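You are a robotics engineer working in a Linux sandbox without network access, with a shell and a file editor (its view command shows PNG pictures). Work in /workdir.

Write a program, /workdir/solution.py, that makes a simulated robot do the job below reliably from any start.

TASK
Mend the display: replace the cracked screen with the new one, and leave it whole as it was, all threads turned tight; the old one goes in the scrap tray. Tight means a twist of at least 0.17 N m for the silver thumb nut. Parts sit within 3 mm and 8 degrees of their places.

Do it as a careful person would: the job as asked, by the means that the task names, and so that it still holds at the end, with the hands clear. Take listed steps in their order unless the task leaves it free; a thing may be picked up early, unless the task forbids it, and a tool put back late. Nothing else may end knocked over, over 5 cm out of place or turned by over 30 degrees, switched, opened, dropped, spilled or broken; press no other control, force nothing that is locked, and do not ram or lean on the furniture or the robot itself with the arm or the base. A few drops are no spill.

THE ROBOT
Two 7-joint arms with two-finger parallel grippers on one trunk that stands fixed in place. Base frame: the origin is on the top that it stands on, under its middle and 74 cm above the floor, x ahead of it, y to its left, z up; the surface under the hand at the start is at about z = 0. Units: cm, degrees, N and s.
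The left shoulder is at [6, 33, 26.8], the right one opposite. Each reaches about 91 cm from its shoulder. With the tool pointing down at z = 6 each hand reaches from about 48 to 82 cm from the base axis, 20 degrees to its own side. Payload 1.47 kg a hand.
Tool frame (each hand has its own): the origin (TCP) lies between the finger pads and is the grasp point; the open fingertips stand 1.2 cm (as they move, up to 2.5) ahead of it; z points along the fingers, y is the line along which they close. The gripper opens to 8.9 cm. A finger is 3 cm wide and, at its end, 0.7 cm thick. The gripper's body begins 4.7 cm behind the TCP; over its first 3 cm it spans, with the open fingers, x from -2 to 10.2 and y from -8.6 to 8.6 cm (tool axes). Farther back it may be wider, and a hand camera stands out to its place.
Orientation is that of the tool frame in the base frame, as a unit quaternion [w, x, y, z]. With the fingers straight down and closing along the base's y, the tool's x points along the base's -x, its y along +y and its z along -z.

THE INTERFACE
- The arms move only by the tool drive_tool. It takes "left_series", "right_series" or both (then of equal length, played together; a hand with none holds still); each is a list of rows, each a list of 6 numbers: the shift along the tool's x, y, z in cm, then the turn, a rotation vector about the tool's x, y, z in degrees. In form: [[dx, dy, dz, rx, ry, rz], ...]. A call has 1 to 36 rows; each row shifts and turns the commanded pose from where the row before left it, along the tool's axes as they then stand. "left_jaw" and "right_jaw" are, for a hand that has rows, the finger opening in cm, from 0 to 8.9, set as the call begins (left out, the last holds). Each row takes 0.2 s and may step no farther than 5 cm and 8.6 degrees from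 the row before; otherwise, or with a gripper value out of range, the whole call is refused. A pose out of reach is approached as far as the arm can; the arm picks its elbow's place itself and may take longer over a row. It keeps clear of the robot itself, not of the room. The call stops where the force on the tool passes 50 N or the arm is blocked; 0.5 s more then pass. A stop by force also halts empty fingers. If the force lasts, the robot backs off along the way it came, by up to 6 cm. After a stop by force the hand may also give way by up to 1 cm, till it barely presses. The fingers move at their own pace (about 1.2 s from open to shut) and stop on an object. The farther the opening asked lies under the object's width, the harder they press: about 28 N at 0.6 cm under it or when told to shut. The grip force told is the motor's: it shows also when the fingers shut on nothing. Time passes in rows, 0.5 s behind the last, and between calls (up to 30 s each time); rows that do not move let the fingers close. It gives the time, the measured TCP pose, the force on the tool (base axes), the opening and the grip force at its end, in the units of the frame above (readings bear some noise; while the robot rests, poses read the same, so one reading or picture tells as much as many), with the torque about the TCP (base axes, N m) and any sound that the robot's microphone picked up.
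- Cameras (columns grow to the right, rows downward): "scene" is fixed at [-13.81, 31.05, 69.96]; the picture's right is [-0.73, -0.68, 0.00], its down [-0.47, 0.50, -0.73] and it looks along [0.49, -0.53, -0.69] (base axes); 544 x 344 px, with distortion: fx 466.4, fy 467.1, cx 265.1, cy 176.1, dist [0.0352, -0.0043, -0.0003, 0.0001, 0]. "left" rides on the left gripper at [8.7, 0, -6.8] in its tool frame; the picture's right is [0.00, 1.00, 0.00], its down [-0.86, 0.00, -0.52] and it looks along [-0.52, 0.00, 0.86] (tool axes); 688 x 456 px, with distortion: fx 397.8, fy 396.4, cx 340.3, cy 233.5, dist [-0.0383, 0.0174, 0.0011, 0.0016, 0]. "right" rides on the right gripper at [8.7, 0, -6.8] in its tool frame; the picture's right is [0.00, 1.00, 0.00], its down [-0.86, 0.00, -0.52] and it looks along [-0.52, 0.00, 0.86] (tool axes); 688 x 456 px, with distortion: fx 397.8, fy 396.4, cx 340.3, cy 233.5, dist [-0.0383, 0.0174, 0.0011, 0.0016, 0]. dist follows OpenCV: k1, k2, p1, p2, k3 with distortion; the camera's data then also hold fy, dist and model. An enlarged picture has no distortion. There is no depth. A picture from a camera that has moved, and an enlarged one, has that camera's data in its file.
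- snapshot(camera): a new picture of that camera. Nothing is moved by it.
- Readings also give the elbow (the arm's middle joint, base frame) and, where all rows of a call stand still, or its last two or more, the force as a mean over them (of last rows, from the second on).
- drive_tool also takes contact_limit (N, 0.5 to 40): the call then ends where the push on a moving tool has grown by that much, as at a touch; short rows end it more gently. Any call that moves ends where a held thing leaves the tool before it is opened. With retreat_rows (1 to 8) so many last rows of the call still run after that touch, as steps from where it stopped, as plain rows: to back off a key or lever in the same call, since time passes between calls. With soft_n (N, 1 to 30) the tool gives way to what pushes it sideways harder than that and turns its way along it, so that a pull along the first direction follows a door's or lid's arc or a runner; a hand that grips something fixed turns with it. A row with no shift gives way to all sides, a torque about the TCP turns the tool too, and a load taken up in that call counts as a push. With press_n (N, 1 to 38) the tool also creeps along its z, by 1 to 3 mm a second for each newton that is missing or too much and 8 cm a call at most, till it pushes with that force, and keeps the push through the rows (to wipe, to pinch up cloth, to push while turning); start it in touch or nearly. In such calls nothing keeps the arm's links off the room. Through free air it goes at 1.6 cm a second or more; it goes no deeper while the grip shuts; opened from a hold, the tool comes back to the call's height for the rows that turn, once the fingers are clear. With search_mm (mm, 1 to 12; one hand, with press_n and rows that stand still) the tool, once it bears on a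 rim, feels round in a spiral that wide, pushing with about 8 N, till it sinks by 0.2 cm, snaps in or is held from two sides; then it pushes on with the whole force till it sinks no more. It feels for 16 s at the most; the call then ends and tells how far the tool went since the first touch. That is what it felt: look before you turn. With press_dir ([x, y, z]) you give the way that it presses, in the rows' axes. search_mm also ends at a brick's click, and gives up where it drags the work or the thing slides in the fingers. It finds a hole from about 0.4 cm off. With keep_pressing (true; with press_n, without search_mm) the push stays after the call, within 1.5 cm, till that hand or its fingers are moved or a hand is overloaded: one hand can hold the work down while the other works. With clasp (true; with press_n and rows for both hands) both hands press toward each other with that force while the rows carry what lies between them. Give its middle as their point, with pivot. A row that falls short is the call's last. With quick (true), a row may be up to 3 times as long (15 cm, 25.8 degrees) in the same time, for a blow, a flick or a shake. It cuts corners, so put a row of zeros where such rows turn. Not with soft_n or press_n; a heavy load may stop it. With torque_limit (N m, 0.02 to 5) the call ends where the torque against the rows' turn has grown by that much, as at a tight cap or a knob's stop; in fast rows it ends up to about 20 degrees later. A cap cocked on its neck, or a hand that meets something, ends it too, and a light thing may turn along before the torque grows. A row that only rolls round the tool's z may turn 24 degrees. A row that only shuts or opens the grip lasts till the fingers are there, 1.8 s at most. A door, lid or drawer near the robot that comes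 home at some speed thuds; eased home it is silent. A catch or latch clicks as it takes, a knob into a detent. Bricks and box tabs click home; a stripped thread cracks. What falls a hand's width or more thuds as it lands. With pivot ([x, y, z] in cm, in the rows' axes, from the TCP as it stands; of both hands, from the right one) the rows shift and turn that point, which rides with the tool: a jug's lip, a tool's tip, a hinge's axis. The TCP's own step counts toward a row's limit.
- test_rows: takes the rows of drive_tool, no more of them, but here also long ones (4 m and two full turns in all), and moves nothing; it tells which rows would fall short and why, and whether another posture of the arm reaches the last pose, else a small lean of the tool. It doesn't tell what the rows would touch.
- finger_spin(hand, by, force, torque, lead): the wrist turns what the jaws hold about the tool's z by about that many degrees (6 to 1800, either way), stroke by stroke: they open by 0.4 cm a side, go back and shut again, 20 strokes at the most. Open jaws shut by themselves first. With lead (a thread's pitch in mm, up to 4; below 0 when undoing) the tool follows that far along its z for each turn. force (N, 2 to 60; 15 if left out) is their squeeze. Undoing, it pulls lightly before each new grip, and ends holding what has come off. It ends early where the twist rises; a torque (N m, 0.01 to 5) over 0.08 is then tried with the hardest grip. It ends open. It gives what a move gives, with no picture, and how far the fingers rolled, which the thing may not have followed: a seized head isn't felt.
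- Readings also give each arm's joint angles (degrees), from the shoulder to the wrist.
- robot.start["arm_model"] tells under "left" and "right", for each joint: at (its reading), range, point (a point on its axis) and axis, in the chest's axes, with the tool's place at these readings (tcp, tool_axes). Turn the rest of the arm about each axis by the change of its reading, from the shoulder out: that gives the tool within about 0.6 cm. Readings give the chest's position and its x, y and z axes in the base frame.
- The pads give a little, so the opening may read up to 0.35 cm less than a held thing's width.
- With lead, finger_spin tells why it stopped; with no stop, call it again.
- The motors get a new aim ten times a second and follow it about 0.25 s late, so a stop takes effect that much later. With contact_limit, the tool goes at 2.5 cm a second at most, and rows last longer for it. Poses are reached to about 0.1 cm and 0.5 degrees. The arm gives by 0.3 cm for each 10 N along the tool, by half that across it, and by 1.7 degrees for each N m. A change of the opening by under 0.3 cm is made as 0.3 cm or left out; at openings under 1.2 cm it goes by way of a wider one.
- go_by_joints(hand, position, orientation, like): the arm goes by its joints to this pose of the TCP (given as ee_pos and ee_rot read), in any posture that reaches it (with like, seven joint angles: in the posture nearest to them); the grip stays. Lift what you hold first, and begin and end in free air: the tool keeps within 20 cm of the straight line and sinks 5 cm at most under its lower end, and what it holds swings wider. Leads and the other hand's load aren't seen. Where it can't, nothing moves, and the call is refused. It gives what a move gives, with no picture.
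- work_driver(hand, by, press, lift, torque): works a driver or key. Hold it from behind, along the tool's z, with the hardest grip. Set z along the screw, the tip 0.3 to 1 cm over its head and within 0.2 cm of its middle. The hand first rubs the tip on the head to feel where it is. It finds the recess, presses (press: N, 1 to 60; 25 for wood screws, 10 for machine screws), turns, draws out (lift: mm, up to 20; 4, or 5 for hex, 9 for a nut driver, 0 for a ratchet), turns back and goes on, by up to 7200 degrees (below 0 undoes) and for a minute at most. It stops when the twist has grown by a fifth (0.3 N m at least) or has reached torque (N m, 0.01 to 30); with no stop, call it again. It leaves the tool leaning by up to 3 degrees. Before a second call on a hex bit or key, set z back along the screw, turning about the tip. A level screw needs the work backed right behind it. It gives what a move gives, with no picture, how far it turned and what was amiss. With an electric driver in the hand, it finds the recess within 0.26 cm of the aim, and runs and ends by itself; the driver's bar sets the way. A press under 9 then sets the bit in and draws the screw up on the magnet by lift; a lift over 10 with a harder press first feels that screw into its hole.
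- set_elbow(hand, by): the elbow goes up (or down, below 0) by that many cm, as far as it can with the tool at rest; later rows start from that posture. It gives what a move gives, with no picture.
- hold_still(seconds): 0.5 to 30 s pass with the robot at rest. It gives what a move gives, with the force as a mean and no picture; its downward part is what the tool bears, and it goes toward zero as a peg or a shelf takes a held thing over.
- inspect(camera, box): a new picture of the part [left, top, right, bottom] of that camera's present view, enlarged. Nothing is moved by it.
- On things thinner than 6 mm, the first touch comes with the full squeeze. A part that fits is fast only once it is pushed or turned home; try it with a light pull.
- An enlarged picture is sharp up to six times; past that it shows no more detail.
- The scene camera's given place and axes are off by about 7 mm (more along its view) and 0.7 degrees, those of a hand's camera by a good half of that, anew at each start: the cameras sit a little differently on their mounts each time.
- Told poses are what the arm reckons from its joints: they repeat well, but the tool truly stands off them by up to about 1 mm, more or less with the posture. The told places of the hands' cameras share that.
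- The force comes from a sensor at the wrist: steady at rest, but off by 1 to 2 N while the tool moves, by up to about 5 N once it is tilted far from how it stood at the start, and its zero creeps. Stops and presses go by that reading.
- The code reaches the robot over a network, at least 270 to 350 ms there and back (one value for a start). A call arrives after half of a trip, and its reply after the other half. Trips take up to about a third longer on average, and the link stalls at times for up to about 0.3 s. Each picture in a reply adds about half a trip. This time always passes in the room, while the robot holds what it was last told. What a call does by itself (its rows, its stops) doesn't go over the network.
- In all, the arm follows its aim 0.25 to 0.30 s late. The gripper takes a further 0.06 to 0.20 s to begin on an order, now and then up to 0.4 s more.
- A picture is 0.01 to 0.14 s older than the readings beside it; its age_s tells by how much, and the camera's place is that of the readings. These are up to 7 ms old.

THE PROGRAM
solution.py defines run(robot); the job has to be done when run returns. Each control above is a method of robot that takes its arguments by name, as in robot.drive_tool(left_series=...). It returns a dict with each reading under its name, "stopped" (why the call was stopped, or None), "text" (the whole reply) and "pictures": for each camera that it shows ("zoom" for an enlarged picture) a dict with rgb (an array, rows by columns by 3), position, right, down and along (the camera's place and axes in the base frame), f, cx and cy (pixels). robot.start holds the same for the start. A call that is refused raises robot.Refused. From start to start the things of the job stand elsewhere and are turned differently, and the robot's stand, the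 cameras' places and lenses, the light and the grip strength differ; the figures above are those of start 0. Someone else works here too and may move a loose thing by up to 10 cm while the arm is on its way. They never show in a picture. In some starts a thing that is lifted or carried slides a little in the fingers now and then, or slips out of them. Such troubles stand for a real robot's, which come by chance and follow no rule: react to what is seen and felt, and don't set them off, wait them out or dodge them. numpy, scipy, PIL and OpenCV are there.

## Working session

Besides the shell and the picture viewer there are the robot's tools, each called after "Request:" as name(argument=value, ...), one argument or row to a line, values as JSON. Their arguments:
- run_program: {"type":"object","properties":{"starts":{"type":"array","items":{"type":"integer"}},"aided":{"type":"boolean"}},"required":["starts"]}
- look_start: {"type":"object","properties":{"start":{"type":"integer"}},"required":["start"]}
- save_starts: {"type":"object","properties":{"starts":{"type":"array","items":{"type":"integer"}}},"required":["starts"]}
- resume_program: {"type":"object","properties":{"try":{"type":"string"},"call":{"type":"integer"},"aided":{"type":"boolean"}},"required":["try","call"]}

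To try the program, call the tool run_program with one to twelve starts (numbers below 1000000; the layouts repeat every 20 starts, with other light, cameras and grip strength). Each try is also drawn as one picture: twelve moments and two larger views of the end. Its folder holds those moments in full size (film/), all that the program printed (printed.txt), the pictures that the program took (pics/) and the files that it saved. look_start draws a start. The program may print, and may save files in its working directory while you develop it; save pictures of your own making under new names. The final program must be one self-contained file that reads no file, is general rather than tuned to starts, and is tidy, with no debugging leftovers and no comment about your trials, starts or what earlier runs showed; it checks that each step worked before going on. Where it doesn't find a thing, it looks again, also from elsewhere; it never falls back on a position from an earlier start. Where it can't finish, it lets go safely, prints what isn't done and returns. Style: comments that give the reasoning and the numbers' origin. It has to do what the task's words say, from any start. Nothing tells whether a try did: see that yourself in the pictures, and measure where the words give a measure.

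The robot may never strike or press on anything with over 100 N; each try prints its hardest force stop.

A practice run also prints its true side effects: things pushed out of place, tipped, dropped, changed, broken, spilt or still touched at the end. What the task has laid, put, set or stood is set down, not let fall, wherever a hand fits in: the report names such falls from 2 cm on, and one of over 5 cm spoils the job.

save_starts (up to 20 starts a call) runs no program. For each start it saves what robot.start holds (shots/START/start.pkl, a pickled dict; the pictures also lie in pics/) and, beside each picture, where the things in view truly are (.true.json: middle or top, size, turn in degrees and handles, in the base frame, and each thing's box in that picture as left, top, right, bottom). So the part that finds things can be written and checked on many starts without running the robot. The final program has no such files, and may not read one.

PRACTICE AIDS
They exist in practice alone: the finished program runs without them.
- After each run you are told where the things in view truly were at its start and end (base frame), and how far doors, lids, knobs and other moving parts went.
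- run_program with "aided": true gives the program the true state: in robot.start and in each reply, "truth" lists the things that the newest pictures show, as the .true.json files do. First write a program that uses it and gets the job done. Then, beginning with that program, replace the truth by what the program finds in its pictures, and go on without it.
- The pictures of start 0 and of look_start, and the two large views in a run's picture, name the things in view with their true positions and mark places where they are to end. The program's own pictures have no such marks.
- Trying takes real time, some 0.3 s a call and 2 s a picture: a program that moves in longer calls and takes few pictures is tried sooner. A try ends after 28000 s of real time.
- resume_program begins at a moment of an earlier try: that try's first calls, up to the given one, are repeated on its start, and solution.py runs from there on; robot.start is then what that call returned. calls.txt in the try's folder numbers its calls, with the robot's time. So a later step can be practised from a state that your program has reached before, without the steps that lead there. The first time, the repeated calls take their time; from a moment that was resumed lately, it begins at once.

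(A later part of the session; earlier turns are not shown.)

View /workdir/w/m0.png

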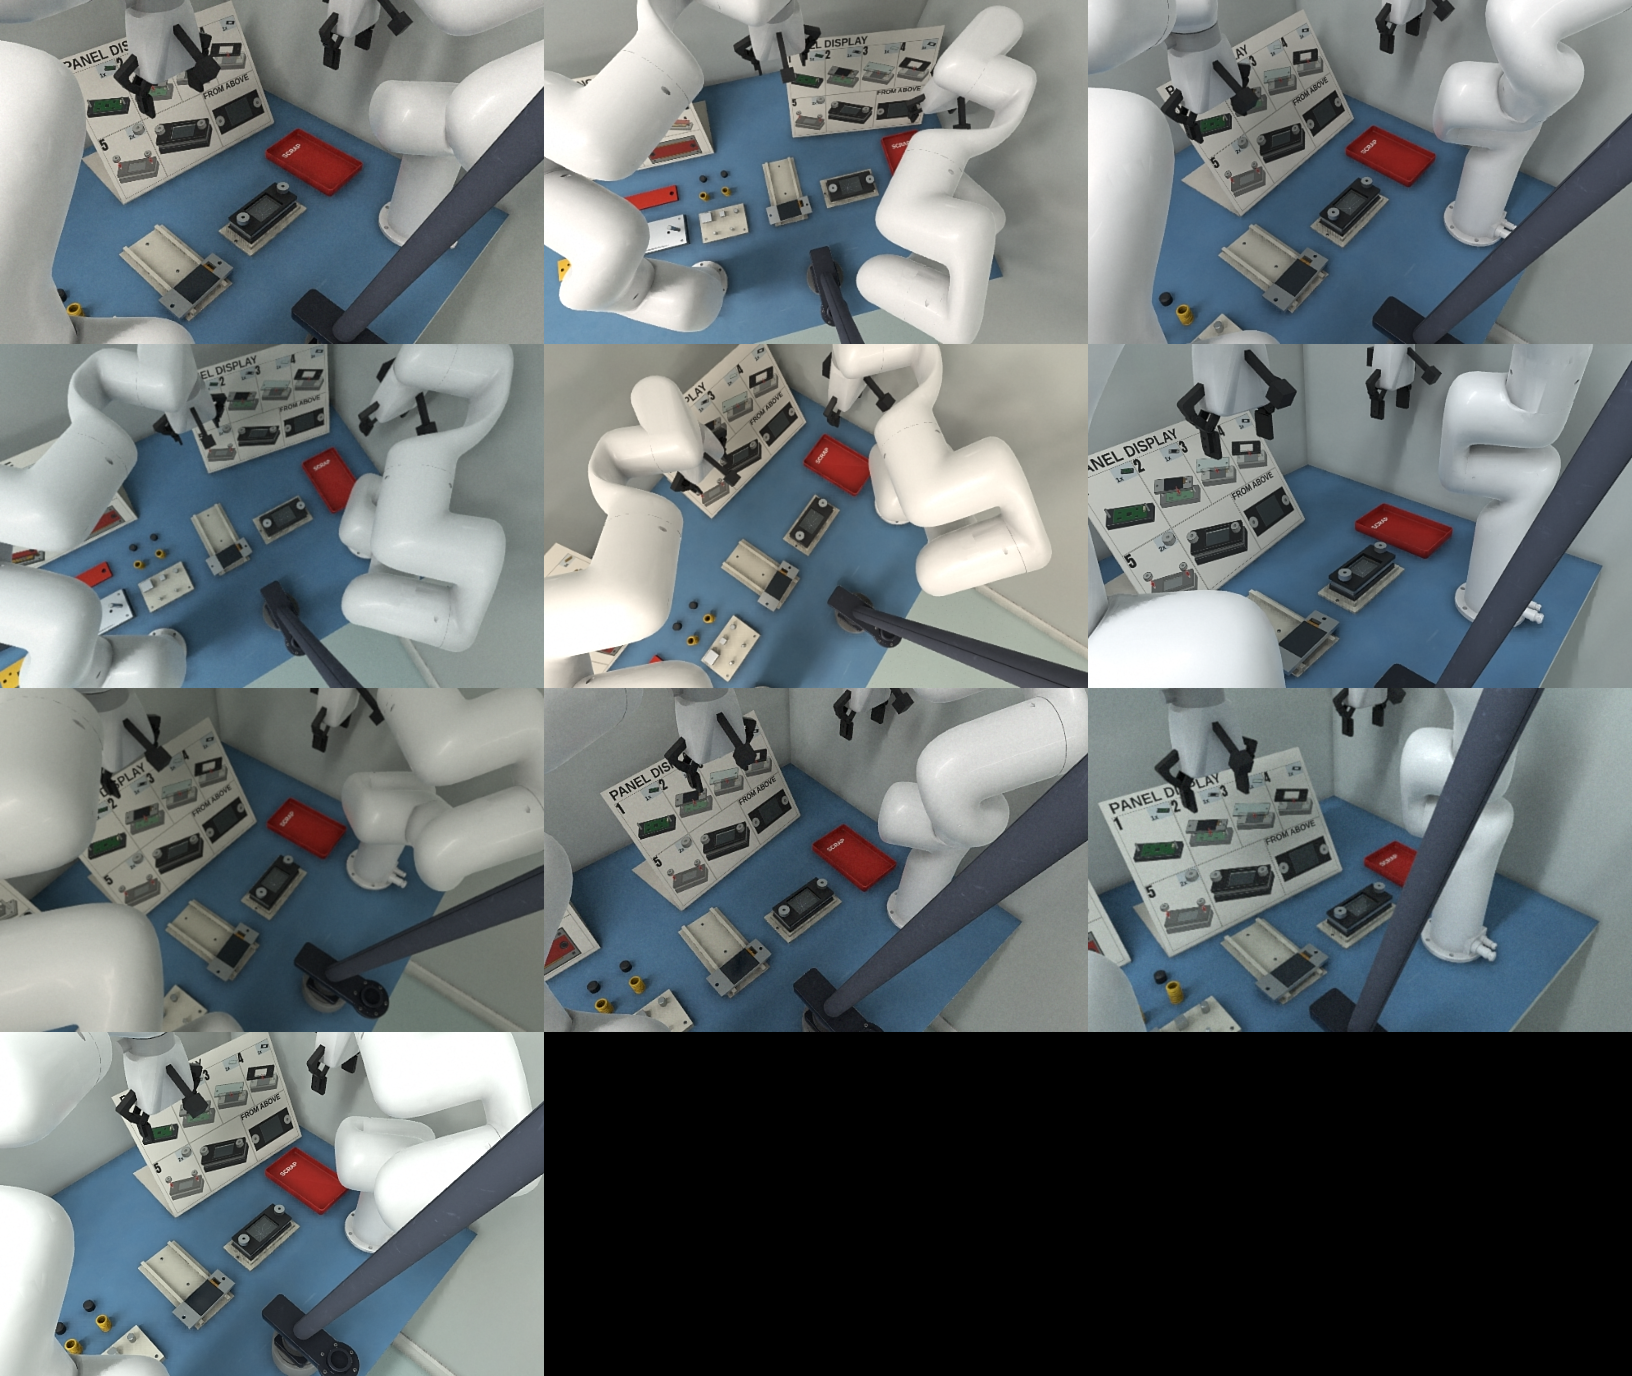

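View /workdir/w/m1.png

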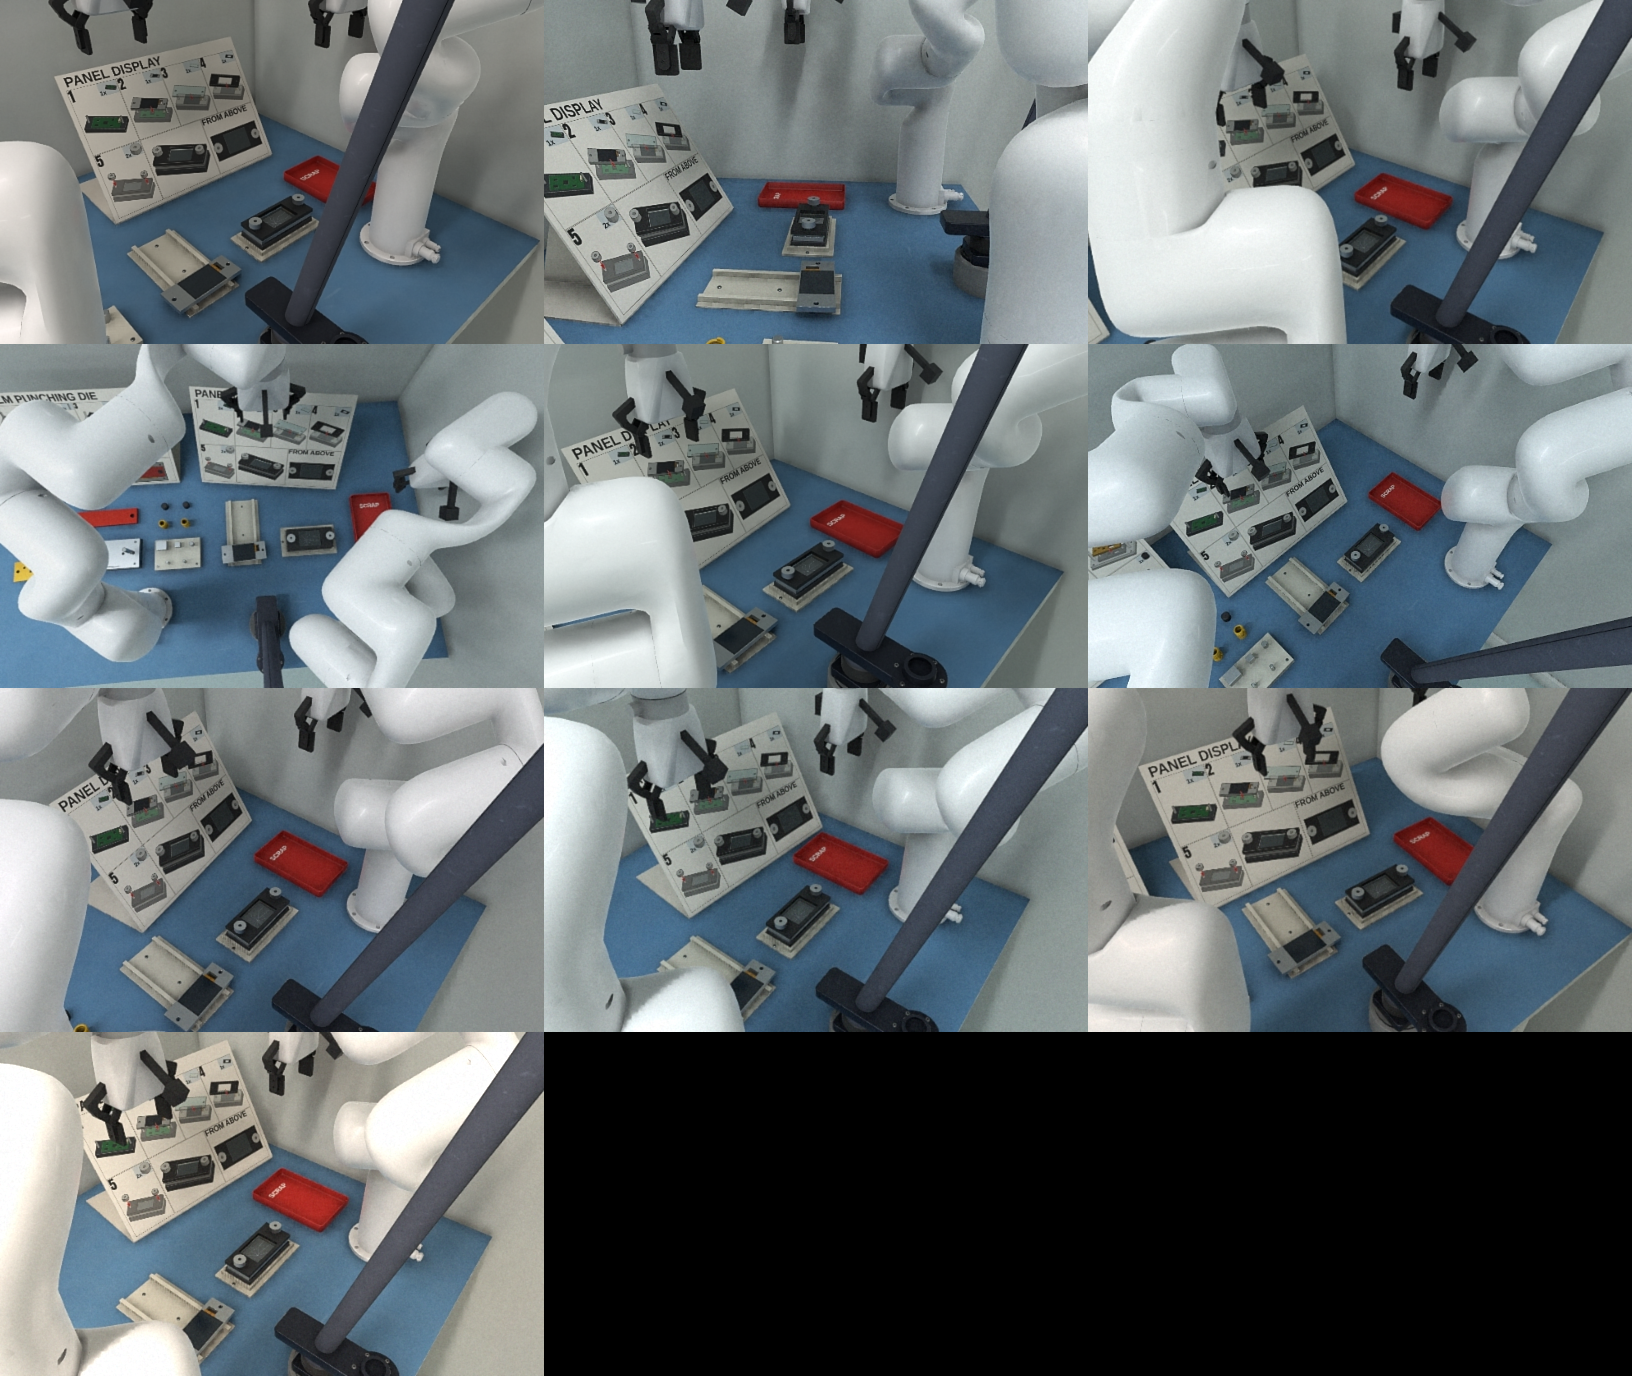

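```bash
cd /workdir; cat > w/lib0.py <<'E'
import numpy as np, cv2, pickle
from scipy.spatial.transform import Rotation as Rot
def quat_R(q): return Rot.from_quat([q[1],q[2],q[3],q[0]]).as_matrix()
def R_quat(R):
    q=Rot.from_matrix(R).as_quat(); return [float(q[3]),float(q[0]),float(q[1]),float(q[2])]
DOWN=np.diag([-1.,1,-1])
def down(yaw=0,pitch=0):
    return Rot.from_euler('z',yaw,degrees=True).as_matrix()@DOWN@Rot.from_euler('y',pitch,degrees=True).as_matrix()
class Bot:
    def __init__(s,robot):
        s.r=robot; s.last=robot.start; s.n=0
    def pose(s,h): return np.array(s.last[h+'_ee_pos']),quat_R(s.last[h+'_ee_rot'])
    def rows(s,h,p,R,step=3.,turn=7.):
        p0,R0=s.pose(h); p=np.array(p,float)
        rv=Rot.from_matrix(R0.T@R).as_rotvec()
        n=int(max(1,np.ceil(np.linalg.norm(p-p0)/step),np.ceil(np.degrees(np.linalg.norm(rv))/turn)))
        out=[];Rc=R0
        for i in range(n):
            out.append([float(v) for v in list(Rc.T@(p-p0)/n)+list(np.degrees(rv)/n)])
            Rc=Rc@Rot.from_rotvec(rv/n).as_matrix()
        return out
    def move(s,h,p,R,jaw=None,step=3.,turn=7.,**k):
        rows=s.rows(h,p,R,step,turn)
        for i in range(0,len(rows),36):
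            a={h+'_series':rows[i:i+36]}
            if jaw is not None: a[h+'_jaw']=jaw
            s.last=s.r.drive_tool(**a,**k)
        s.rep(h,'move %s'%np.round(p,2))
        return s.last
    def rep(s,h,t):
        L=s.last
        print(t,'->',L['t'],L[h+'_ee_pos'],L[h+'_ee_rot'],'F',L[h+'_wrist_force'],'T',L[h+'_wrist_torque'],'w',L[h+'_grip_width'],L[h+'_gripper_force'],'J',L[h+'_joint angles'],'E',L[h+'_elbow'],L['stopped'],list(L.get('pictures',{})))
E
cat w/lib0.py > solution.py; cat >> solution.py <<'E'
def run(robot):
    b=Bot(robot)
    print(robot.start.get('truth'))
    b.move('left',[38,-4,36],down(0))
    print(b.last['text'])
    b.move('left',[36,-15,36],down(0,35))
    print(robot.snapshot(camera='left')['text'])
    b.move('right',[28,-40,30],down(0))
    r=robot.inspect(camera='left',box=[0,0,344,228]); print(r['text'],{k:v for k,v in r['pictures']['zoom'].items() if k!='rgb'},r['pictures']['zoom']['rgb'].shape)
    robot.inspect(camera='left',box=[344,0,688,228])
    robot.inspect(camera='left',box=[0,150,344,378])
    robot.inspect(camera='left',box=[344,150,688,378])
    b.move('left',[30,5,25],down(0))
    b.move('left',[26,5,12],down(0))
    robot.snapshot(camera='left')
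    b.move('left',[30,25,30],down(0))
    b.move('right',[28,-14,22],down(0))
    b.move('right',[28,-14,12],down(0))
    robot.snapshot(camera='right')
    b.move('right',[28,-14,12],down(90))
    robot.snapshot(camera='right')
    robot.snapshot(camera='scene')
    b.move('right',[28,-14,12],down(0))
    b.move('right',[28,-14,12],down(-90))
    robot.snapshot(camera='right')
    robot.snapshot(camera='scene')
E
```

```text
(no output)
```

Request:
run_program(
  starts=[0],
  aided=true,
)

```text
start 0: the program ran to its end; ended at 30 s after 22 calls; force stops 0; side effects: none; picture: runs/002_start0/film.png
truly, at the start (base frame, cm): new screen middle [25.5, 5.5, 1.6], turned -87.0 degrees; clear cover window middle [28.0, -14.0, 3.2], turned -90.0 degrees; black front bezel middle [28.0, -14.0, 3.8], turned -90.0 degrees; silver thumb nut middle [28.0, -8.4, 4.9], turned -90.0 degrees; silver thumb nut middle [28.0, -19.6, 4.9], turned -90.0 degrees; cracked screen middle [28.0, -14.0, 2.6], turned -90.0 degrees; scrap tray top [31.5, -34.0, 0.4], turned -90.0 degrees; scrap tray middle [31.5, -34.0, 1.1], turned -90.0 degrees; panel back case middle [28.0, -14.0, 2.9], turned -90.0 degrees; display leaflet middle [59.6, -19.3, 13.3], turned -95.0 degrees; yellow die spring middle [35.5, 22.5, 1.9], turned -90.0 degrees; black stop cap middle [41.5, 22.5, 0.9], turned -90.0 degrees; black stop cap middle [41.5, 29.0, 0.9], turned -90.0 degrees
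truly, at the end (base frame, cm): new screen middle [25.5, 5.5, 1.6], turned -87.0 degrees; clear cover window middle [28.0, -14.0, 3.2], turned -90.0 degrees; black front bezel middle [28.0, -14.0, 3.8], turned -90.0 degrees; silver thumb nut middle [28.0, -8.4, 4.9], turned -90.0 degrees; silver thumb nut middle [28.0, -19.6, 4.9], turned -90.0 degrees; cracked screen middle [28.0, -14.0, 2.6], turned -90.0 degrees; scrap tray top [31.5, -34.0, 0.4], turned -90.0 degrees; panel back case middle [28.0, -14.0, 2.9], turned -90.0 degrees; scrap tray middle [31.5, -34.0, 1.1], turned -90.0 degrees; square punch middle [28.9, 24.6, 1.8], turned -90.0 degrees; pilot punch middle [28.9, 20.6, 1.8], turned -90.0 degrees; yellow die spring middle [35.5, 22.5, 1.9], turned -90.0 degrees; steel dowel middle [23.9, 22.6, 2.0], turned -90.0 degrees; yellow die spring middle [35.5, 29.0, 1.9], turned -90.0 degrees; black stop cap middle [41.5, 22.5, 0.9], turned -90.0 degrees; display leaflet middle [59.6, -19.3, 13.3], turned -95.0 degrees
.0, -300.0]
chest position: [-0.0, -0.0, 26.8]
chest axes: [[1.0, 0.0, 0.0], [0.0, 1.0, 0.0], [0.0, 0.0, 1.0]]
move [ 36 -15  36] -> 3.4 [36.27, -13.6, 35.96] [-0.262, 0.0, 0.965, 0.0] F [0.4, 0.0, -1.0] T [0.0, 0.12, 0.02] w 8.88 0.0 J [43.7, 51.9, 9.9, 19.5, 19.5, 127.2, -119.5] E [24.29, 14.19, 40.8] None []
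taken
move [ 28 -40  30] -> 5.1 [27.96, -40.05, 30.05] [0.001, -0.001, 1.0, 0.002] F [-0.3, -0.1, -0.2] T [0.01, -0.05, 0.01] w 8.88 0.0 J [-55.7, -56.6, 22.8, 143.7, 19.2, 90.8, 137.5] E [-4.6, -13.81, 46.99] None []
1.92 times; it has an f, cx and cy of its own {'position': array([ 32.11, -13.59,  46.27]), 'right': array([2.0e-04, 1.0e+00, 1.4e-03]), 'down': array([ 9.999e-01, -2.000e-04,  1.300e-02]), 'along': array([ 0.013 ,  0.0014, -0.9999]), 'f': 764.5, 'cx': 676.5, 'cy': 462.9, 'age_s': 0.019} (452, 688, 3)
move [30  5 25] -> 9.8 [29.96, 5.0, 24.93] [-0.003, 0.002, 1.0, -0.001] F [-0.2, 0.0, -0.4] T [0.02, -0.02, 0.0] w 8.88 0.1 J [41.2, -20.4, 7.1, 133.5, 3.0, 66.9, -133.5] E [1.61, 35.99, 56.11] None []
move [26  5 12] -> 11.7 [25.96, 5.04, 12.01] [0.003, 0.001, 1.0, 0.001] F [-0.1, 0.2, -0.2] T [-0.02, -0.01, -0.01] w 8.88 0.1 J [43.5, -14.8, 11.3, 151.6, 3.8, 42.8, -128.4] E [3.48, 34.0, 56.4] None []
move [30 25 30] -> 15.0 [29.95, 25.07, 29.96] [-0.001, -0.003, 1.0, -0.002] F [-0.1, -0.1, -0.2] T [0.02, -0.01, 0.0] w 8.88 0.1 J [33.0, -46.5, -10.1, 142.4, -7.1, 83.8, -152.8] E [-8.3, 43.38, 50.7] None []
move [ 28 -14  22] -> 17.9 [28.03, -13.93, 21.98] [-0.001, 0.0, 1.0, -0.003] F [0.0, -0.3, 0.0] T [0.03, -0.01, 0.01] w 8.88 0.0 J [-38.2, -75.9, 53.0, 144.3, 51.2, 98.3, 169.8] E [-13.2, -12.61, 37.0] None []
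move [ 28 -14  12] -> 19.5 [27.97, -13.99, 11.93] [-0.001, 0.0, 1.0, 0.001] F [0.2, 0.1, 0.2] T [-0.04, 0.04, 0.01] w 8.88 0.1 J [-34.1, -77.2, 68.8, 154.8, 65.6, 87.2, 169.3] E [-14.51, -13.2, 35.19] None []
move [ 28 -14  12] -> 23.4 [28.06, -14.02, 12.08] [0.001, -0.707, 0.707, 0.002] F [0.3, -0.3, -0.1] T [0.05, 0.05, 0.0] w 8.88 0.0 J [-27.5, -62.5, 66.1, 156.0, 57.7, 74.1, 85.2] E [-13.99, -17.21, 42.19] None []
move [ 28 -14  12] -> 27.9 [28.09, -13.99, 11.96] [0.002, 0.002, 1.0, -0.001] F [0.2, -0.3, 0.0] T [0.04, 0.02, 0.0] w 8.88 0.1 J [-33.5, -75.7, 68.8, 154.8, 64.9, 85.6, 170.1] E [-14.6, -13.5, 35.89] None []
move [ 28 -14  12] -> 29.1 [28.09, -14.02, 11.91] [0.003, 0.05, 0.999, -0.001] F [0.2, -0.4, 0.0] T [0.04, 0.02, 0.0] w 8.88 0.0 J [-33.7, -76.5, 68.9, 154.9, 65.3, 86.1, 175.4] E [-14.6, -13.39, 35.5] None []
```

```bash
cd /workdir/runs/002_start0; ls . pics film; head -c 5000 printed.txt | tail -c 3000; cat calls.txt | cut -c1-200
```

```text
.:
calls.txt
film
film.png
pics
printed.txt
solution.py

film:
00_0s.png
01_5s.png
02_5s.png
03_12s.png
04_18s.png
05_23s.png
06_23s.png
07_24s.png
08_29s.png
09_30s.png
10_30s.png
11_30s.png

pics:
000_left.json
000_left.png
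000_right.json
000_right.png
000_scene.json
000_scene.png
003_left.json
003_left.png
006_zoom.json
006_zoom.png
007_zoom.json
007_zoom.png
008_zoom.json
008_zoom.png
009_zoom.json
009_zoom.png
013_left.json
013_left.png
018_right.json
018_right.png
021_right.json
021_right.png
022_scene.json
022_scene.png
025_right.json
025_right.png
027_scene.json
027_scene.png
 [0.0, 0.0, -0.5]
left_wrist_torque: [0.01, 0.0, 0.0]
left_grip_width: 8.88
left_gripper_force: 0.0
left_joint angles: [45.3, 2.5, 4.0, 92.5, -0.2, 85.0, -130.6]
left_elbow: [10.3, 28.09, 55.89]
right_ee_pos: [28.11, -36.76, 28.1]
right_ee_rot: [0.001, -0.001, 1.0, 0.001]
right_wrist_force: [-0.1, 0.2, 0.2]
right_wrist_torque: [-0.02, -0.01, 0.0]
right_grip_width: 8.88
right_gripper_force: 0.1
right_joint angles: [-52.9, -61.2, 26.4, 147.3, 23.1, 91.0, 141.0]
right_elbow: [-6.3, -12.92, 45.11]
left joints allow a turn about the tool's z of: [40.0, -300.0]
chest position: [-0.0, -0.0, 26.8]
chest axes: [[1.0, 0.0, 0.0], [0.0, 1.0, 0.0], [0.0, 0.0, 1.0]]
move [ 36 -15  36] -> 3.4 [36.27, -13.6, 35.96] [-0.262, 0.0, 0.965, 0.0] F [0.4, 0.0, -1.0] T [0.0, 0.12, 0.02] w 8.88 0.0 J [43.7, 51.9, 9.9, 19.5, 19.5, 127.2, -119.5] E [24.29, 14.19, 40.8] None []
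taken
move [ 28 -40  30] -> 5.1 [27.96, -40.05, 30.05] [0.001, -0.001, 1.0, 0.002] F [-0.3, -0.1, -0.2] T [0.01, -0.05, 0.01] w 8.88 0.0 J [-55.7, -56.6, 22.8, 143.7, 19.2, 90.8, 137.5] E [-4.6, -13.81, 46.99] None []
1.92 times; it has an f, cx and cy of its own {'position': array([ 32.11, -13.59,  46.27]), 'right': array([2.0e-04, 1.0e+00, 1.4e-03]), 'down': array([ 9.999e-01, -2.000e-04,  1.300e-02]), 'along': array([ 0.013 ,  0.0014, -0.9999]), 'f': 764.5, 'cx': 676.5, 'cy': 462.9, 'age_s': 0.019} (452, 688, 3)
move [30  5 25] -> 9.8 [29.96, 5.0, 24.93] [-0.003, 0.002, 1.0, -0.001] F [-0.2, 0.0, -0.4] T [0.02, -0.02, 0.0] w 8.88 0.1 J [41.2, -20.4, 7.1, 133.5, 3.0, 66.9, -133.5] E [1.61, 35.99, 56.11] None []
move [26  5 12] -> 11.7 [25.96, 5.04, 12.01] [0.003, 0.001, 1.0, 0.001] F [-0.1, 0.2, -0.2] T [-0.02, -0.01, -0.01] w 8.88 0.1 J [43.5, -14.8, 11.3, 151.6, 3.8, 42.8, -128.4] E [3.48, 34.0, 56.4] None []
move [30 25 30] -> 15.0 [29.95, 25.07, 29.96] [-0.001, -0.003, 1.0, -0.002] F [-0.1, -0.1, -0.2] T [0.02, -0.01, 0.0] w 8.88 0.1 J [33.0, -46.5, -10.1, 142.4, -7.1, 83.8, -152.8] E [-8.3, 43.38, 50.7] None []
move [ 28 -14  22] -> 17.9 [28.03, -13.93, 21.98] [-0.001, 0.0, 1.0, -0.003] F [0.0, -0.3, 0.0] T [0.03, -0.01, 0.01] w 8.88 0.0 J [-38.2, -75.9, 53.0, 144.3, 51.2, 98.3, 169.8] E [-13.2, -12.61, 37.0] None []
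move [ 28 -14  12] -> 19.5 [27.97, -13.99, 11.93] [-0.001, 0.0, 1.0, 0.001] F [0.2, 0.1, 0.2] T [-0.04, 0.04, 0.01] w 8.88 0.1 J [-34.1, -77.2, 68.8, 154.8, 65.6, 87.2, 169.3] E [-14.51, -13.2, 35.19] None []
move [ 28 -14  12] -> 23.4 [28.06, -14.02, 12.08] [0.001, -0.707, 0.707, 0.002] F [0.3, -0.3, -0.1] T [0.05, 0.05, 0.0] w 8.88 0.0 J [-27.5, -62.5, 66.1, 156.0, 57.7, 74.1, 85.2] E [-13.99, -17.21, 42.19] None []
move [ 28 -14  12] -> 27.9 [28.09, -13.99, 11.96] [0.002, 0.002, 1.0, -0.001] F [0.2, -0.3, 0.0] T [0.04, 0.02, 0.0] w 8.88 0.1 J [-33.5, -75.7, 68.8, 154.8, 64.9, 85.6, 170.1] E [-14.6, -13.5, 35.89] None []
move [ 28 -14  12] -> 29.1 [28.09, -14.02, 11.91] [0.003, 0.05, 0.999, -0.001] F [0.2, -0.4, 0.0] T [0.04, 0.02, 0.0] w 8.88 0.0 J [-33.7, -76.5, 68.9, 154.9, 61 1.4 s drive_tool
2 3.4 s drive_tool
3 3.7 s snapshot
4 5.1 s drive_tool
5 5.4 s inspect
6 5.9 s inspect
7 6.4 s inspect
8 6.9 s inspect
9 9.8 s drive_tool
10 11.7 s drive_tool
11 12.0 s snapshot
12 15.0 s drive_tool
13 17.9 s drive_tool
14 19.5 s drive_tool
15 19.9 s snapshot
16 23.4 s drive_tool
17 23.9 s snapshot
18 24.3 s snapshot
19 27.9 s drive_tool
20 29.1 s drive_tool
21 29.5 s snapshot
22 29.9 s snapshot
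```

View /workdir/runs/002_start0/film.png

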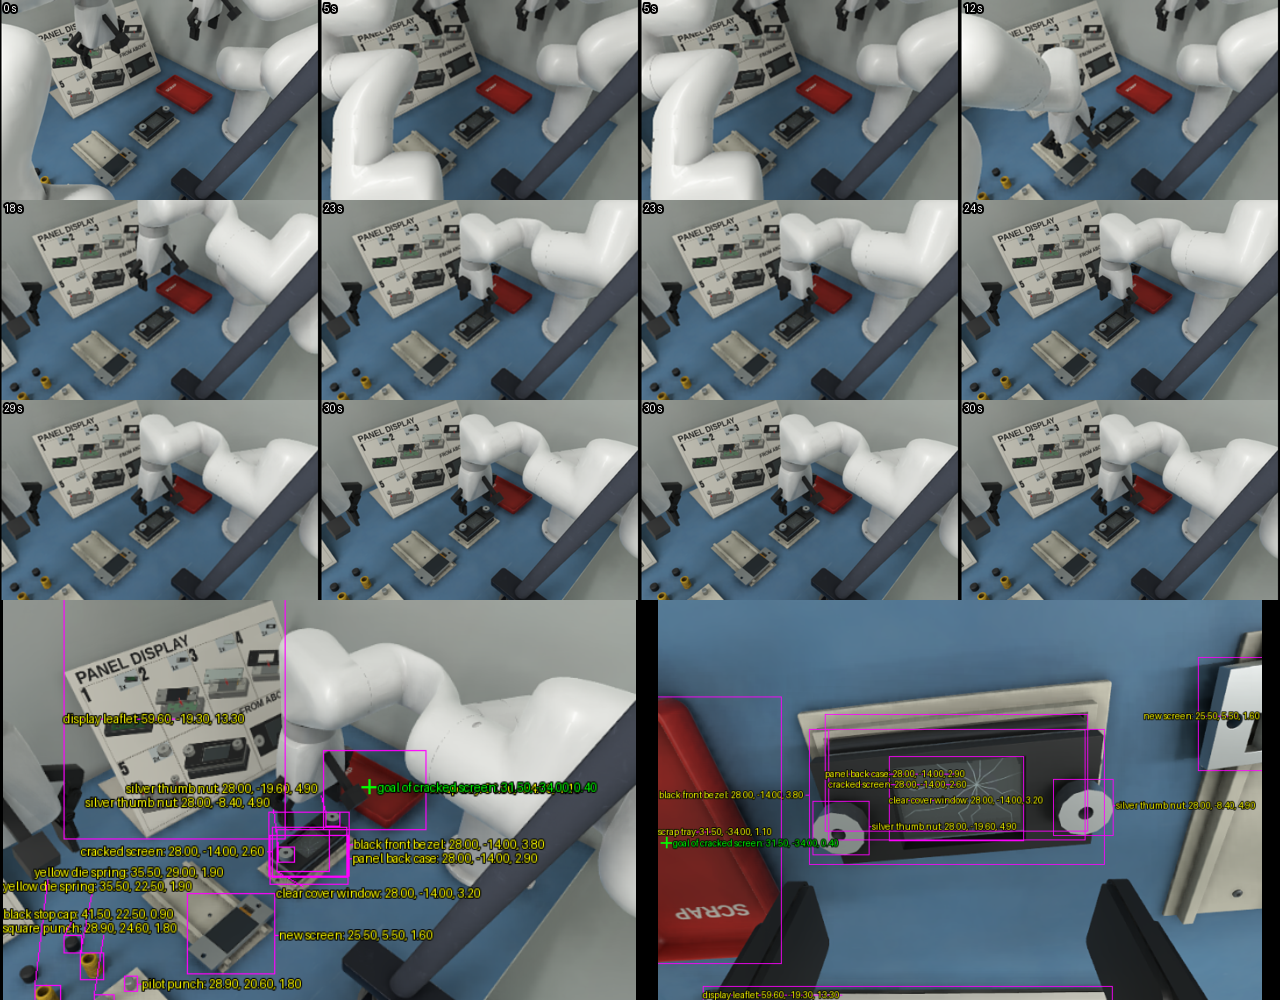

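```bash
cd /workdir/runs/002_start0/pics; python3 -c "
import cv2,numpy as np
a=[cv2.imread(f) for f in ['003_left.png','013_left.png','018_right.png','021_right.png']]
cv2.imwrite('/workdir/w/a.png',np.vstack([np.hstack(a[:2]),np.hstack(a[2:])]))
a=[cv2.imread(f'00{i}_zoom.png') for i in [6,7,8,9]]
cv2.imwrite('/workdir/w/b.png',np.vstack([np.hstack(a[:2]),np.hstack(a[2:])])[::-1,::-1])
"; head -c 2200 ../printed.txt
```

```text
[{'name': 'new screen', 'centre': [25.5, 5.5, 1.6], 'size': [12.8, 5.2, 0.8], 'yaw': -87.0, 'tilt': 0, 'foot_top_z': [1.2, 2.0]}, {'name': 'clear cover window', 'centre': [28.0, -14.0, 3.2], 'size': [13.0, 5.6, 0.4], 'yaw': -90.0, 'tilt': 0, 'foot_top_z': [3.0, 3.4]}, {'name': 'black front bezel', 'centre': [28.0, -14.0, 3.8], 'size': [13.2, 6.0, 0.8], 'yaw': -90.0, 'tilt': 0, 'foot_top_z': [3.4, 4.2]}, {'name': 'silver thumb nut', 'centre': [28.0, -8.4, 4.9], 'size': [2.4, 2.4, 1.5], 'yaw': -90.0, 'tilt': 0, 'foot_top_z': [4.2, 5.7]}, {'name': 'silver thumb nut', 'centre': [28.0, -19.6, 4.9], 'size': [2.4, 2.4, 1.5], 'yaw': -90.0, 'tilt': 0, 'foot_top_z': [4.2, 5.7]}, {'name': 'cracked screen', 'centre': [28.0, -14.0, 2.6], 'size': [12.8, 5.2, 0.8], 'yaw': -90.0, 'tilt': 0, 'foot_top_z': [2.2, 3.0]}, {'name': 'scrap tray', 'top': [31.5, -34.0, 0.4], 'size': [11.2, 18.2], 'yaw': -90.0}, {'name': 'scrap tray', 'centre': [31.5, -34.0, 1.1], 'size': [12.0, 19.0, 2.2], 'yaw': -90.0, 'tilt': 0, 'foot_top_z': [0.0, 2.2]}, {'name': 'panel back case', 'centre': [28.0, -14.0, 2.9], 'size': [13.2, 6.0, 4.5], 'yaw': -90.0, 'tilt': 0, 'foot_top_z': [0.6, 5.1]}, {'name': 'display leaflet', 'centre': [59.6, -19.3, 13.3], 'size': [42.0, 19.3, 26.5], 'yaw': -95.0, 'tilt': 0, 'foot_top_z': [0.0, 26.5]}, {'name': 'yellow die spring', 'centre': [35.5, 22.5, 1.9],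 'size': [2.1, 2.1, 3.8], 'yaw': -90.0, 'tilt': 0, 'foot_top_z': [0.0, 3.8]}, {'name': 'black stop cap', 'centre': [41.5, 22.5, 0.9], 'size': [2.0, 2.0, 1.8], 'yaw': -90.0, 'tilt': 0, 'foot_top_z': [0.0, 1.8]}, {'name': 'black stop cap', 'centre': [41.5, 29.0, 0.9], 'size': [2.0, 2.0, 1.8], 'yaw': -90.0, 'tilt': 0, 'foot_top_z': [0.0, 1.8]}]
move [38 -4 36] -> 1.4 [37.98, -4.01, 35.93] [0.0, -0.001, 1.0, 0.0] F [0.0, 0.0, -0.5] T [0.01, 0.0, 0.0] w 8.88 0.0 J [45.3, 2.5, 4.0, 92.5, -0.2, 85.0, -130.6] E [10.3, 28.09, 55.89] None []
t: 1.4
left_ee_pos: [37.98, -4.01, 35.93]
left_ee_rot: [0.0, -0.001, 1.0, 0.0]
left_wrist_force: [0.0, 0.0, -0.5]
left_wrist_torque: [0.01, 0.0, 0.0]
left_grip_width: 8.88
left_gripper_force: 0.0
left_joint angles: [45.3, 2.5, 4.0, 92.5, -0.2, 85.0, -130.6]
left_elbow: [10.3, 28.09, 55.89]
right
```

View /workdir/w/a.png

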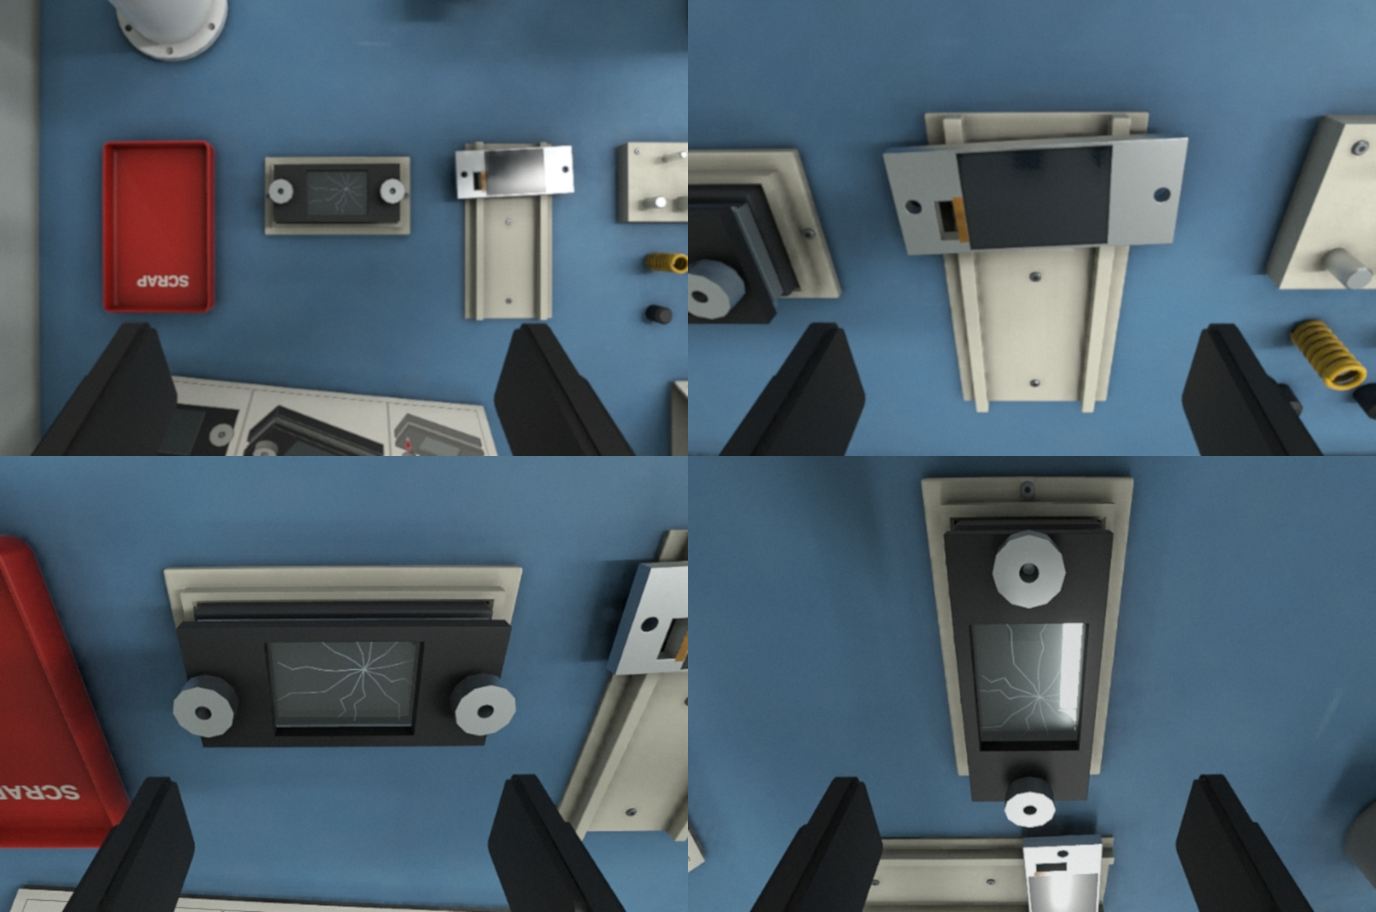

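View /workdir/w/b.png

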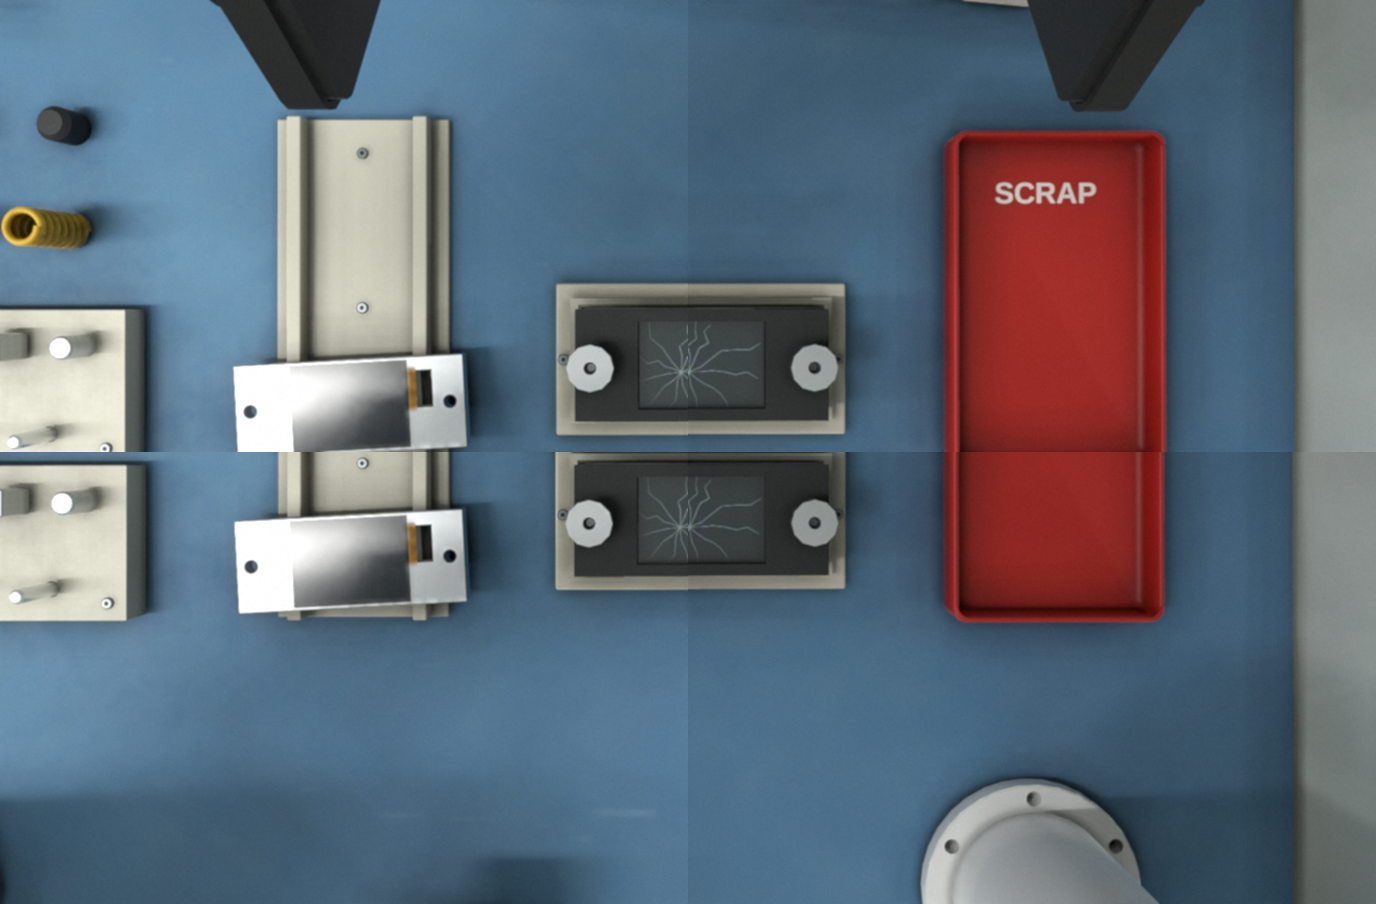

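```bash
cd /workdir; cat w/lib0.py > solution.py; cat >> solution.py <<'E'
def run(robot):
    b=Bot(robot)
    b.move('left',[30,25,35],down(0))
    b.move('right',[30,-19,30],down(0,0))
    b.move('right',[38,-19,28],down(0,-25))
    robot.snapshot(camera='right')
    b.move('right',[38,-19,20],down(0,-25))
    robot.snapshot(camera='right')
    for box in ([100,50,344,212],[344,50,588,212],[100,180,344,342],[344,180,588,342]):
        robot.inspect(camera='right',box=box)
    b.move('right',[28,-14,22],down(0))
    b.move('right',[22,-14,4],down(0))
    robot.snapshot(camera='right')
    b.move('right',[22,-14,12],down(0))
    b.move('right',[28,-14,12],down(90))
    b.move('right',[28,-26,12],down(90))
    b.move('right',[28,-26,6],down(90))
    robot.snapshot(camera='right')
    robot.inspect(camera='right',box=[244,180,444,312])
    b.move('right',[28,-26,14],down(90))
    b.move('right',[25.5,5.5,14],down(90))
    robot.snapshot(camera='right')
    b.move('right',[25.5,5.5,5],down(90))
    robot.snapshot(camera='right')
    b.move('right',[25.5,5.5,14],down(90))
    b.move('right',[31.5,-34,14],down(90))
    b.move('right',[31.5,-34,8],down(90))
    robot.snapshot(camera='scene')
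    print(b.last['text'])
    print(robot.test_rows(right_series=[[0,0,6,0,0,0]]))
E
```

```text
(no output)
```

Request:
run_program(
  starts=[0],
)

```text
start 0: the program ran to its end; ended at 39 s after 29 calls; force stops 0; side effects: none; picture: runs/003_start0/film.png
truly, at the start (base frame, cm): new screen middle [25.5, 5.5, 1.6], turned -87.0 degrees; clear cover window middle [28.0, -14.0, 3.2], turned -90.0 degrees; black front bezel middle [28.0, -14.0, 3.8], turned -90.0 degrees; silver thumb nut middle [28.0, -8.4, 4.9], turned -90.0 degrees; silver thumb nut middle [28.0, -19.6, 4.9], turned -90.0 degrees; cracked screen middle [28.0, -14.0, 2.6], turned -90.0 degrees; scrap tray top [31.5, -34.0, 0.4], turned -90.0 degrees; scrap tray middle [31.5, -34.0, 1.1], turned -90.0 degrees; panel back case middle [28.0, -14.0, 2.9], turned -90.0 degrees; display leaflet middle [59.6, -19.3, 13.3], turned -95.0 degrees; yellow die spring middle [35.5, 22.5, 1.9], turned -90.0 degrees; black stop cap middle [41.5, 22.5, 0.9], turned -90.0 degrees; black stop cap middle [41.5, 29.0, 0.9], turned -90.0 degrees
truly, at the end (base frame, cm): new screen middle [25.5, 5.5, 1.6], turned -87.0 degrees; clear cover window middle [28.0, -14.0, 3.2], turned -90.0 degrees; black front bezel middle [28.0, -14.0, 3.8], turned -90.0 degrees; silver thumb nut middle [28.0, -8.4, 4.9], turned -90.0 degrees; silver thumb nut middle [28.0, -19.6, 4.9], turned -90.0 degrees; cracked screen middle [28.0, -14.0, 2.6], turned -90.0 degrees; scrap tray top [31.5, -34.0, 0.4], turned -90.0 degrees; scrap tray middle [31.5, -34.0, 1.1], turned -90.0 degrees; panel back case middle [28.0, -14.0, 2.9], turned -90.0 degrees; display leaflet middle [59.6, -19.3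, 13.3], turned -95.0 degrees; square punch middle [28.9, 24.6, 1.8], turned -90.0 degrees; pilot punch middle [28.9, 20.6, 1.8], turned -90.0 degrees; yellow die spring middle [35.5, 22.5, 1.9], turned -90.0 degrees; yellow die spring middle [35.5, 29.0, 1.9], turned -90.0 degrees; black stop cap middle [41.5, 22.5, 0.9], turned -90.0 degrees; black stop cap middle [41.5, 29.0, 0.9], turned -90.0 degrees
 -0.1, -0.1] T [0.01, 0.06, 0.0] w 8.88 0.1 J [-36.3, -69.8, 56.4, 166.8, 53.2, 77.3, 65.2] E [-12.82, -13.81, 39.66] None []
move [ 28 -26   6] -> 23.8 [27.96, -26.02, 5.98] [-0.003, -0.706, 0.708, -0.001] F [0.0, -0.1, -0.6] T [0.0, 0.01, 0.0] w 8.88 0.1 J [-12.7, -35.2, 41.5, 174.1, 36.2, 39.9, 84.0] E [-6.59, -26.59, 53.02] None []
move [ 28 -26  14] -> 26.2 [27.99, -26.03, 14.0] [-0.002, 0.71, -0.705, 0.0] F [-0.1, 0.0, -0.2] T [-0.01, -0.01, 0.0] w 8.88 0.0 J [-12.5, -52.5, 31.9, 168.0, 28.4, 62.7, 84.1] E [-13.39, -25.9, 48.2] None []
move [25.5  5.5 14. ] -> 29.2 [25.61, 5.61, 13.99] [-0.003, -0.706, 0.708, -0.001] F [0.2, -0.2, -0.2] T [0.02, 0.02, 0.0] w 8.88 0.1 J [-30.3, -29.3, 88.5, 130.2, 35.8, 56.7, 126.4] E [-3.58, -21.3, 52.41] None []
move [25.5  5.5  5. ] -> 31.2 [25.59, 5.52, 4.99] [0.001, -0.706, 0.708, -0.001] F [-0.1, -0.3, 0.1] T [0.04, -0.03, 0.0] w 8.88 0.0 J [-46.5, -33.2, 110.0, 133.5, 47.0, 44.5, 119.7] E [-2.49, -16.9, 50.29] None []
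move [25.5  5.5 14. ] -> 33.5 [25.46, 5.36, 14.0] [0.002, -0.706, 0.708, -0.001] F [0.0, 0.4, 0.1] T [-0.07, 0.01, 0.0] w 8.88 0.0 J [-28.2, -27.9, 87.1, 131.4, 34.6, 55.3, 127.3] E [-3.4, -22.01, 52.81] None []
move [ 31.5 -34.   14. ] -> 37.1 [31.68, -33.94, 13.78] [-0.001, 0.709, -0.705, -0.003] F [-0.1, 0.1, 0.1] T [-0.02, -0.03, -0.02] w 8.88 0.0 J [-25.0, -40.4, 24.2, 164.5, 19.2, 55.1, 72.2] E [-7.02, -24.59, 52.19] None []
move [ 31.5 -34.    8. ] -> 38.3 [31.45, -33.96, 8.03] [-0.003, -0.707, 0.708, -0.001] F [0.1, -0.4, -0.5] T [0.05, 0.01, 0.0] w 8.88 0.1 J [-25.0, -30.5, 28.1, 169.6, 21.4, 40.1, 73.1] E [-2.81, -26.22, 54.42] None []
t: 38.3
left_ee_pos: [30.03, 24.96, 34.96]
left_ee_rot: [0.0, -0.001, 1.0, 0.0]
left_wrist_force: [-0.3, -0.2, -0.2]
left_wrist_torque: [0.04, -0.04, 0.0]
left_grip_width: 8.88
left_gripper_force: 0.0
left_joint angles: [35.8, -44.8, -10.6, 133.0, -7.4, 91.3, -151.8]
left_elbow: [-7.2, 43.69, 51.19]
right_ee_pos: [31.45, -33.96, 8.03]
right_ee_rot: [-0.003, -0.707, 0.708, -0.001]
right_wrist_force: [0.1, -0.4, -0.5]
right_wrist_torque: [0.05, 0.01, 0.0]
right_grip_width: 8.88
right_gripper_force: 0.1
right_joint angles: [-25.0, -30.5, 28.1, 169.6, 21.4, 40.1, 73.1]
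right_elbow: [-2.81, -26.22, 54.42]
right joints allow a turn about the tool's z of: [120.0, -310.0]
chest position: [-0.0, -0.0, 26.8]
chest axes: [[1.0, 0.0, 0.0], [0.0, 1.0, 0.0], [0.0, 0.0, 1.0]]
{'stopped': None, 'text': 'every row is in reach', 'every row is in reach': '', 'pictures': {}}
```

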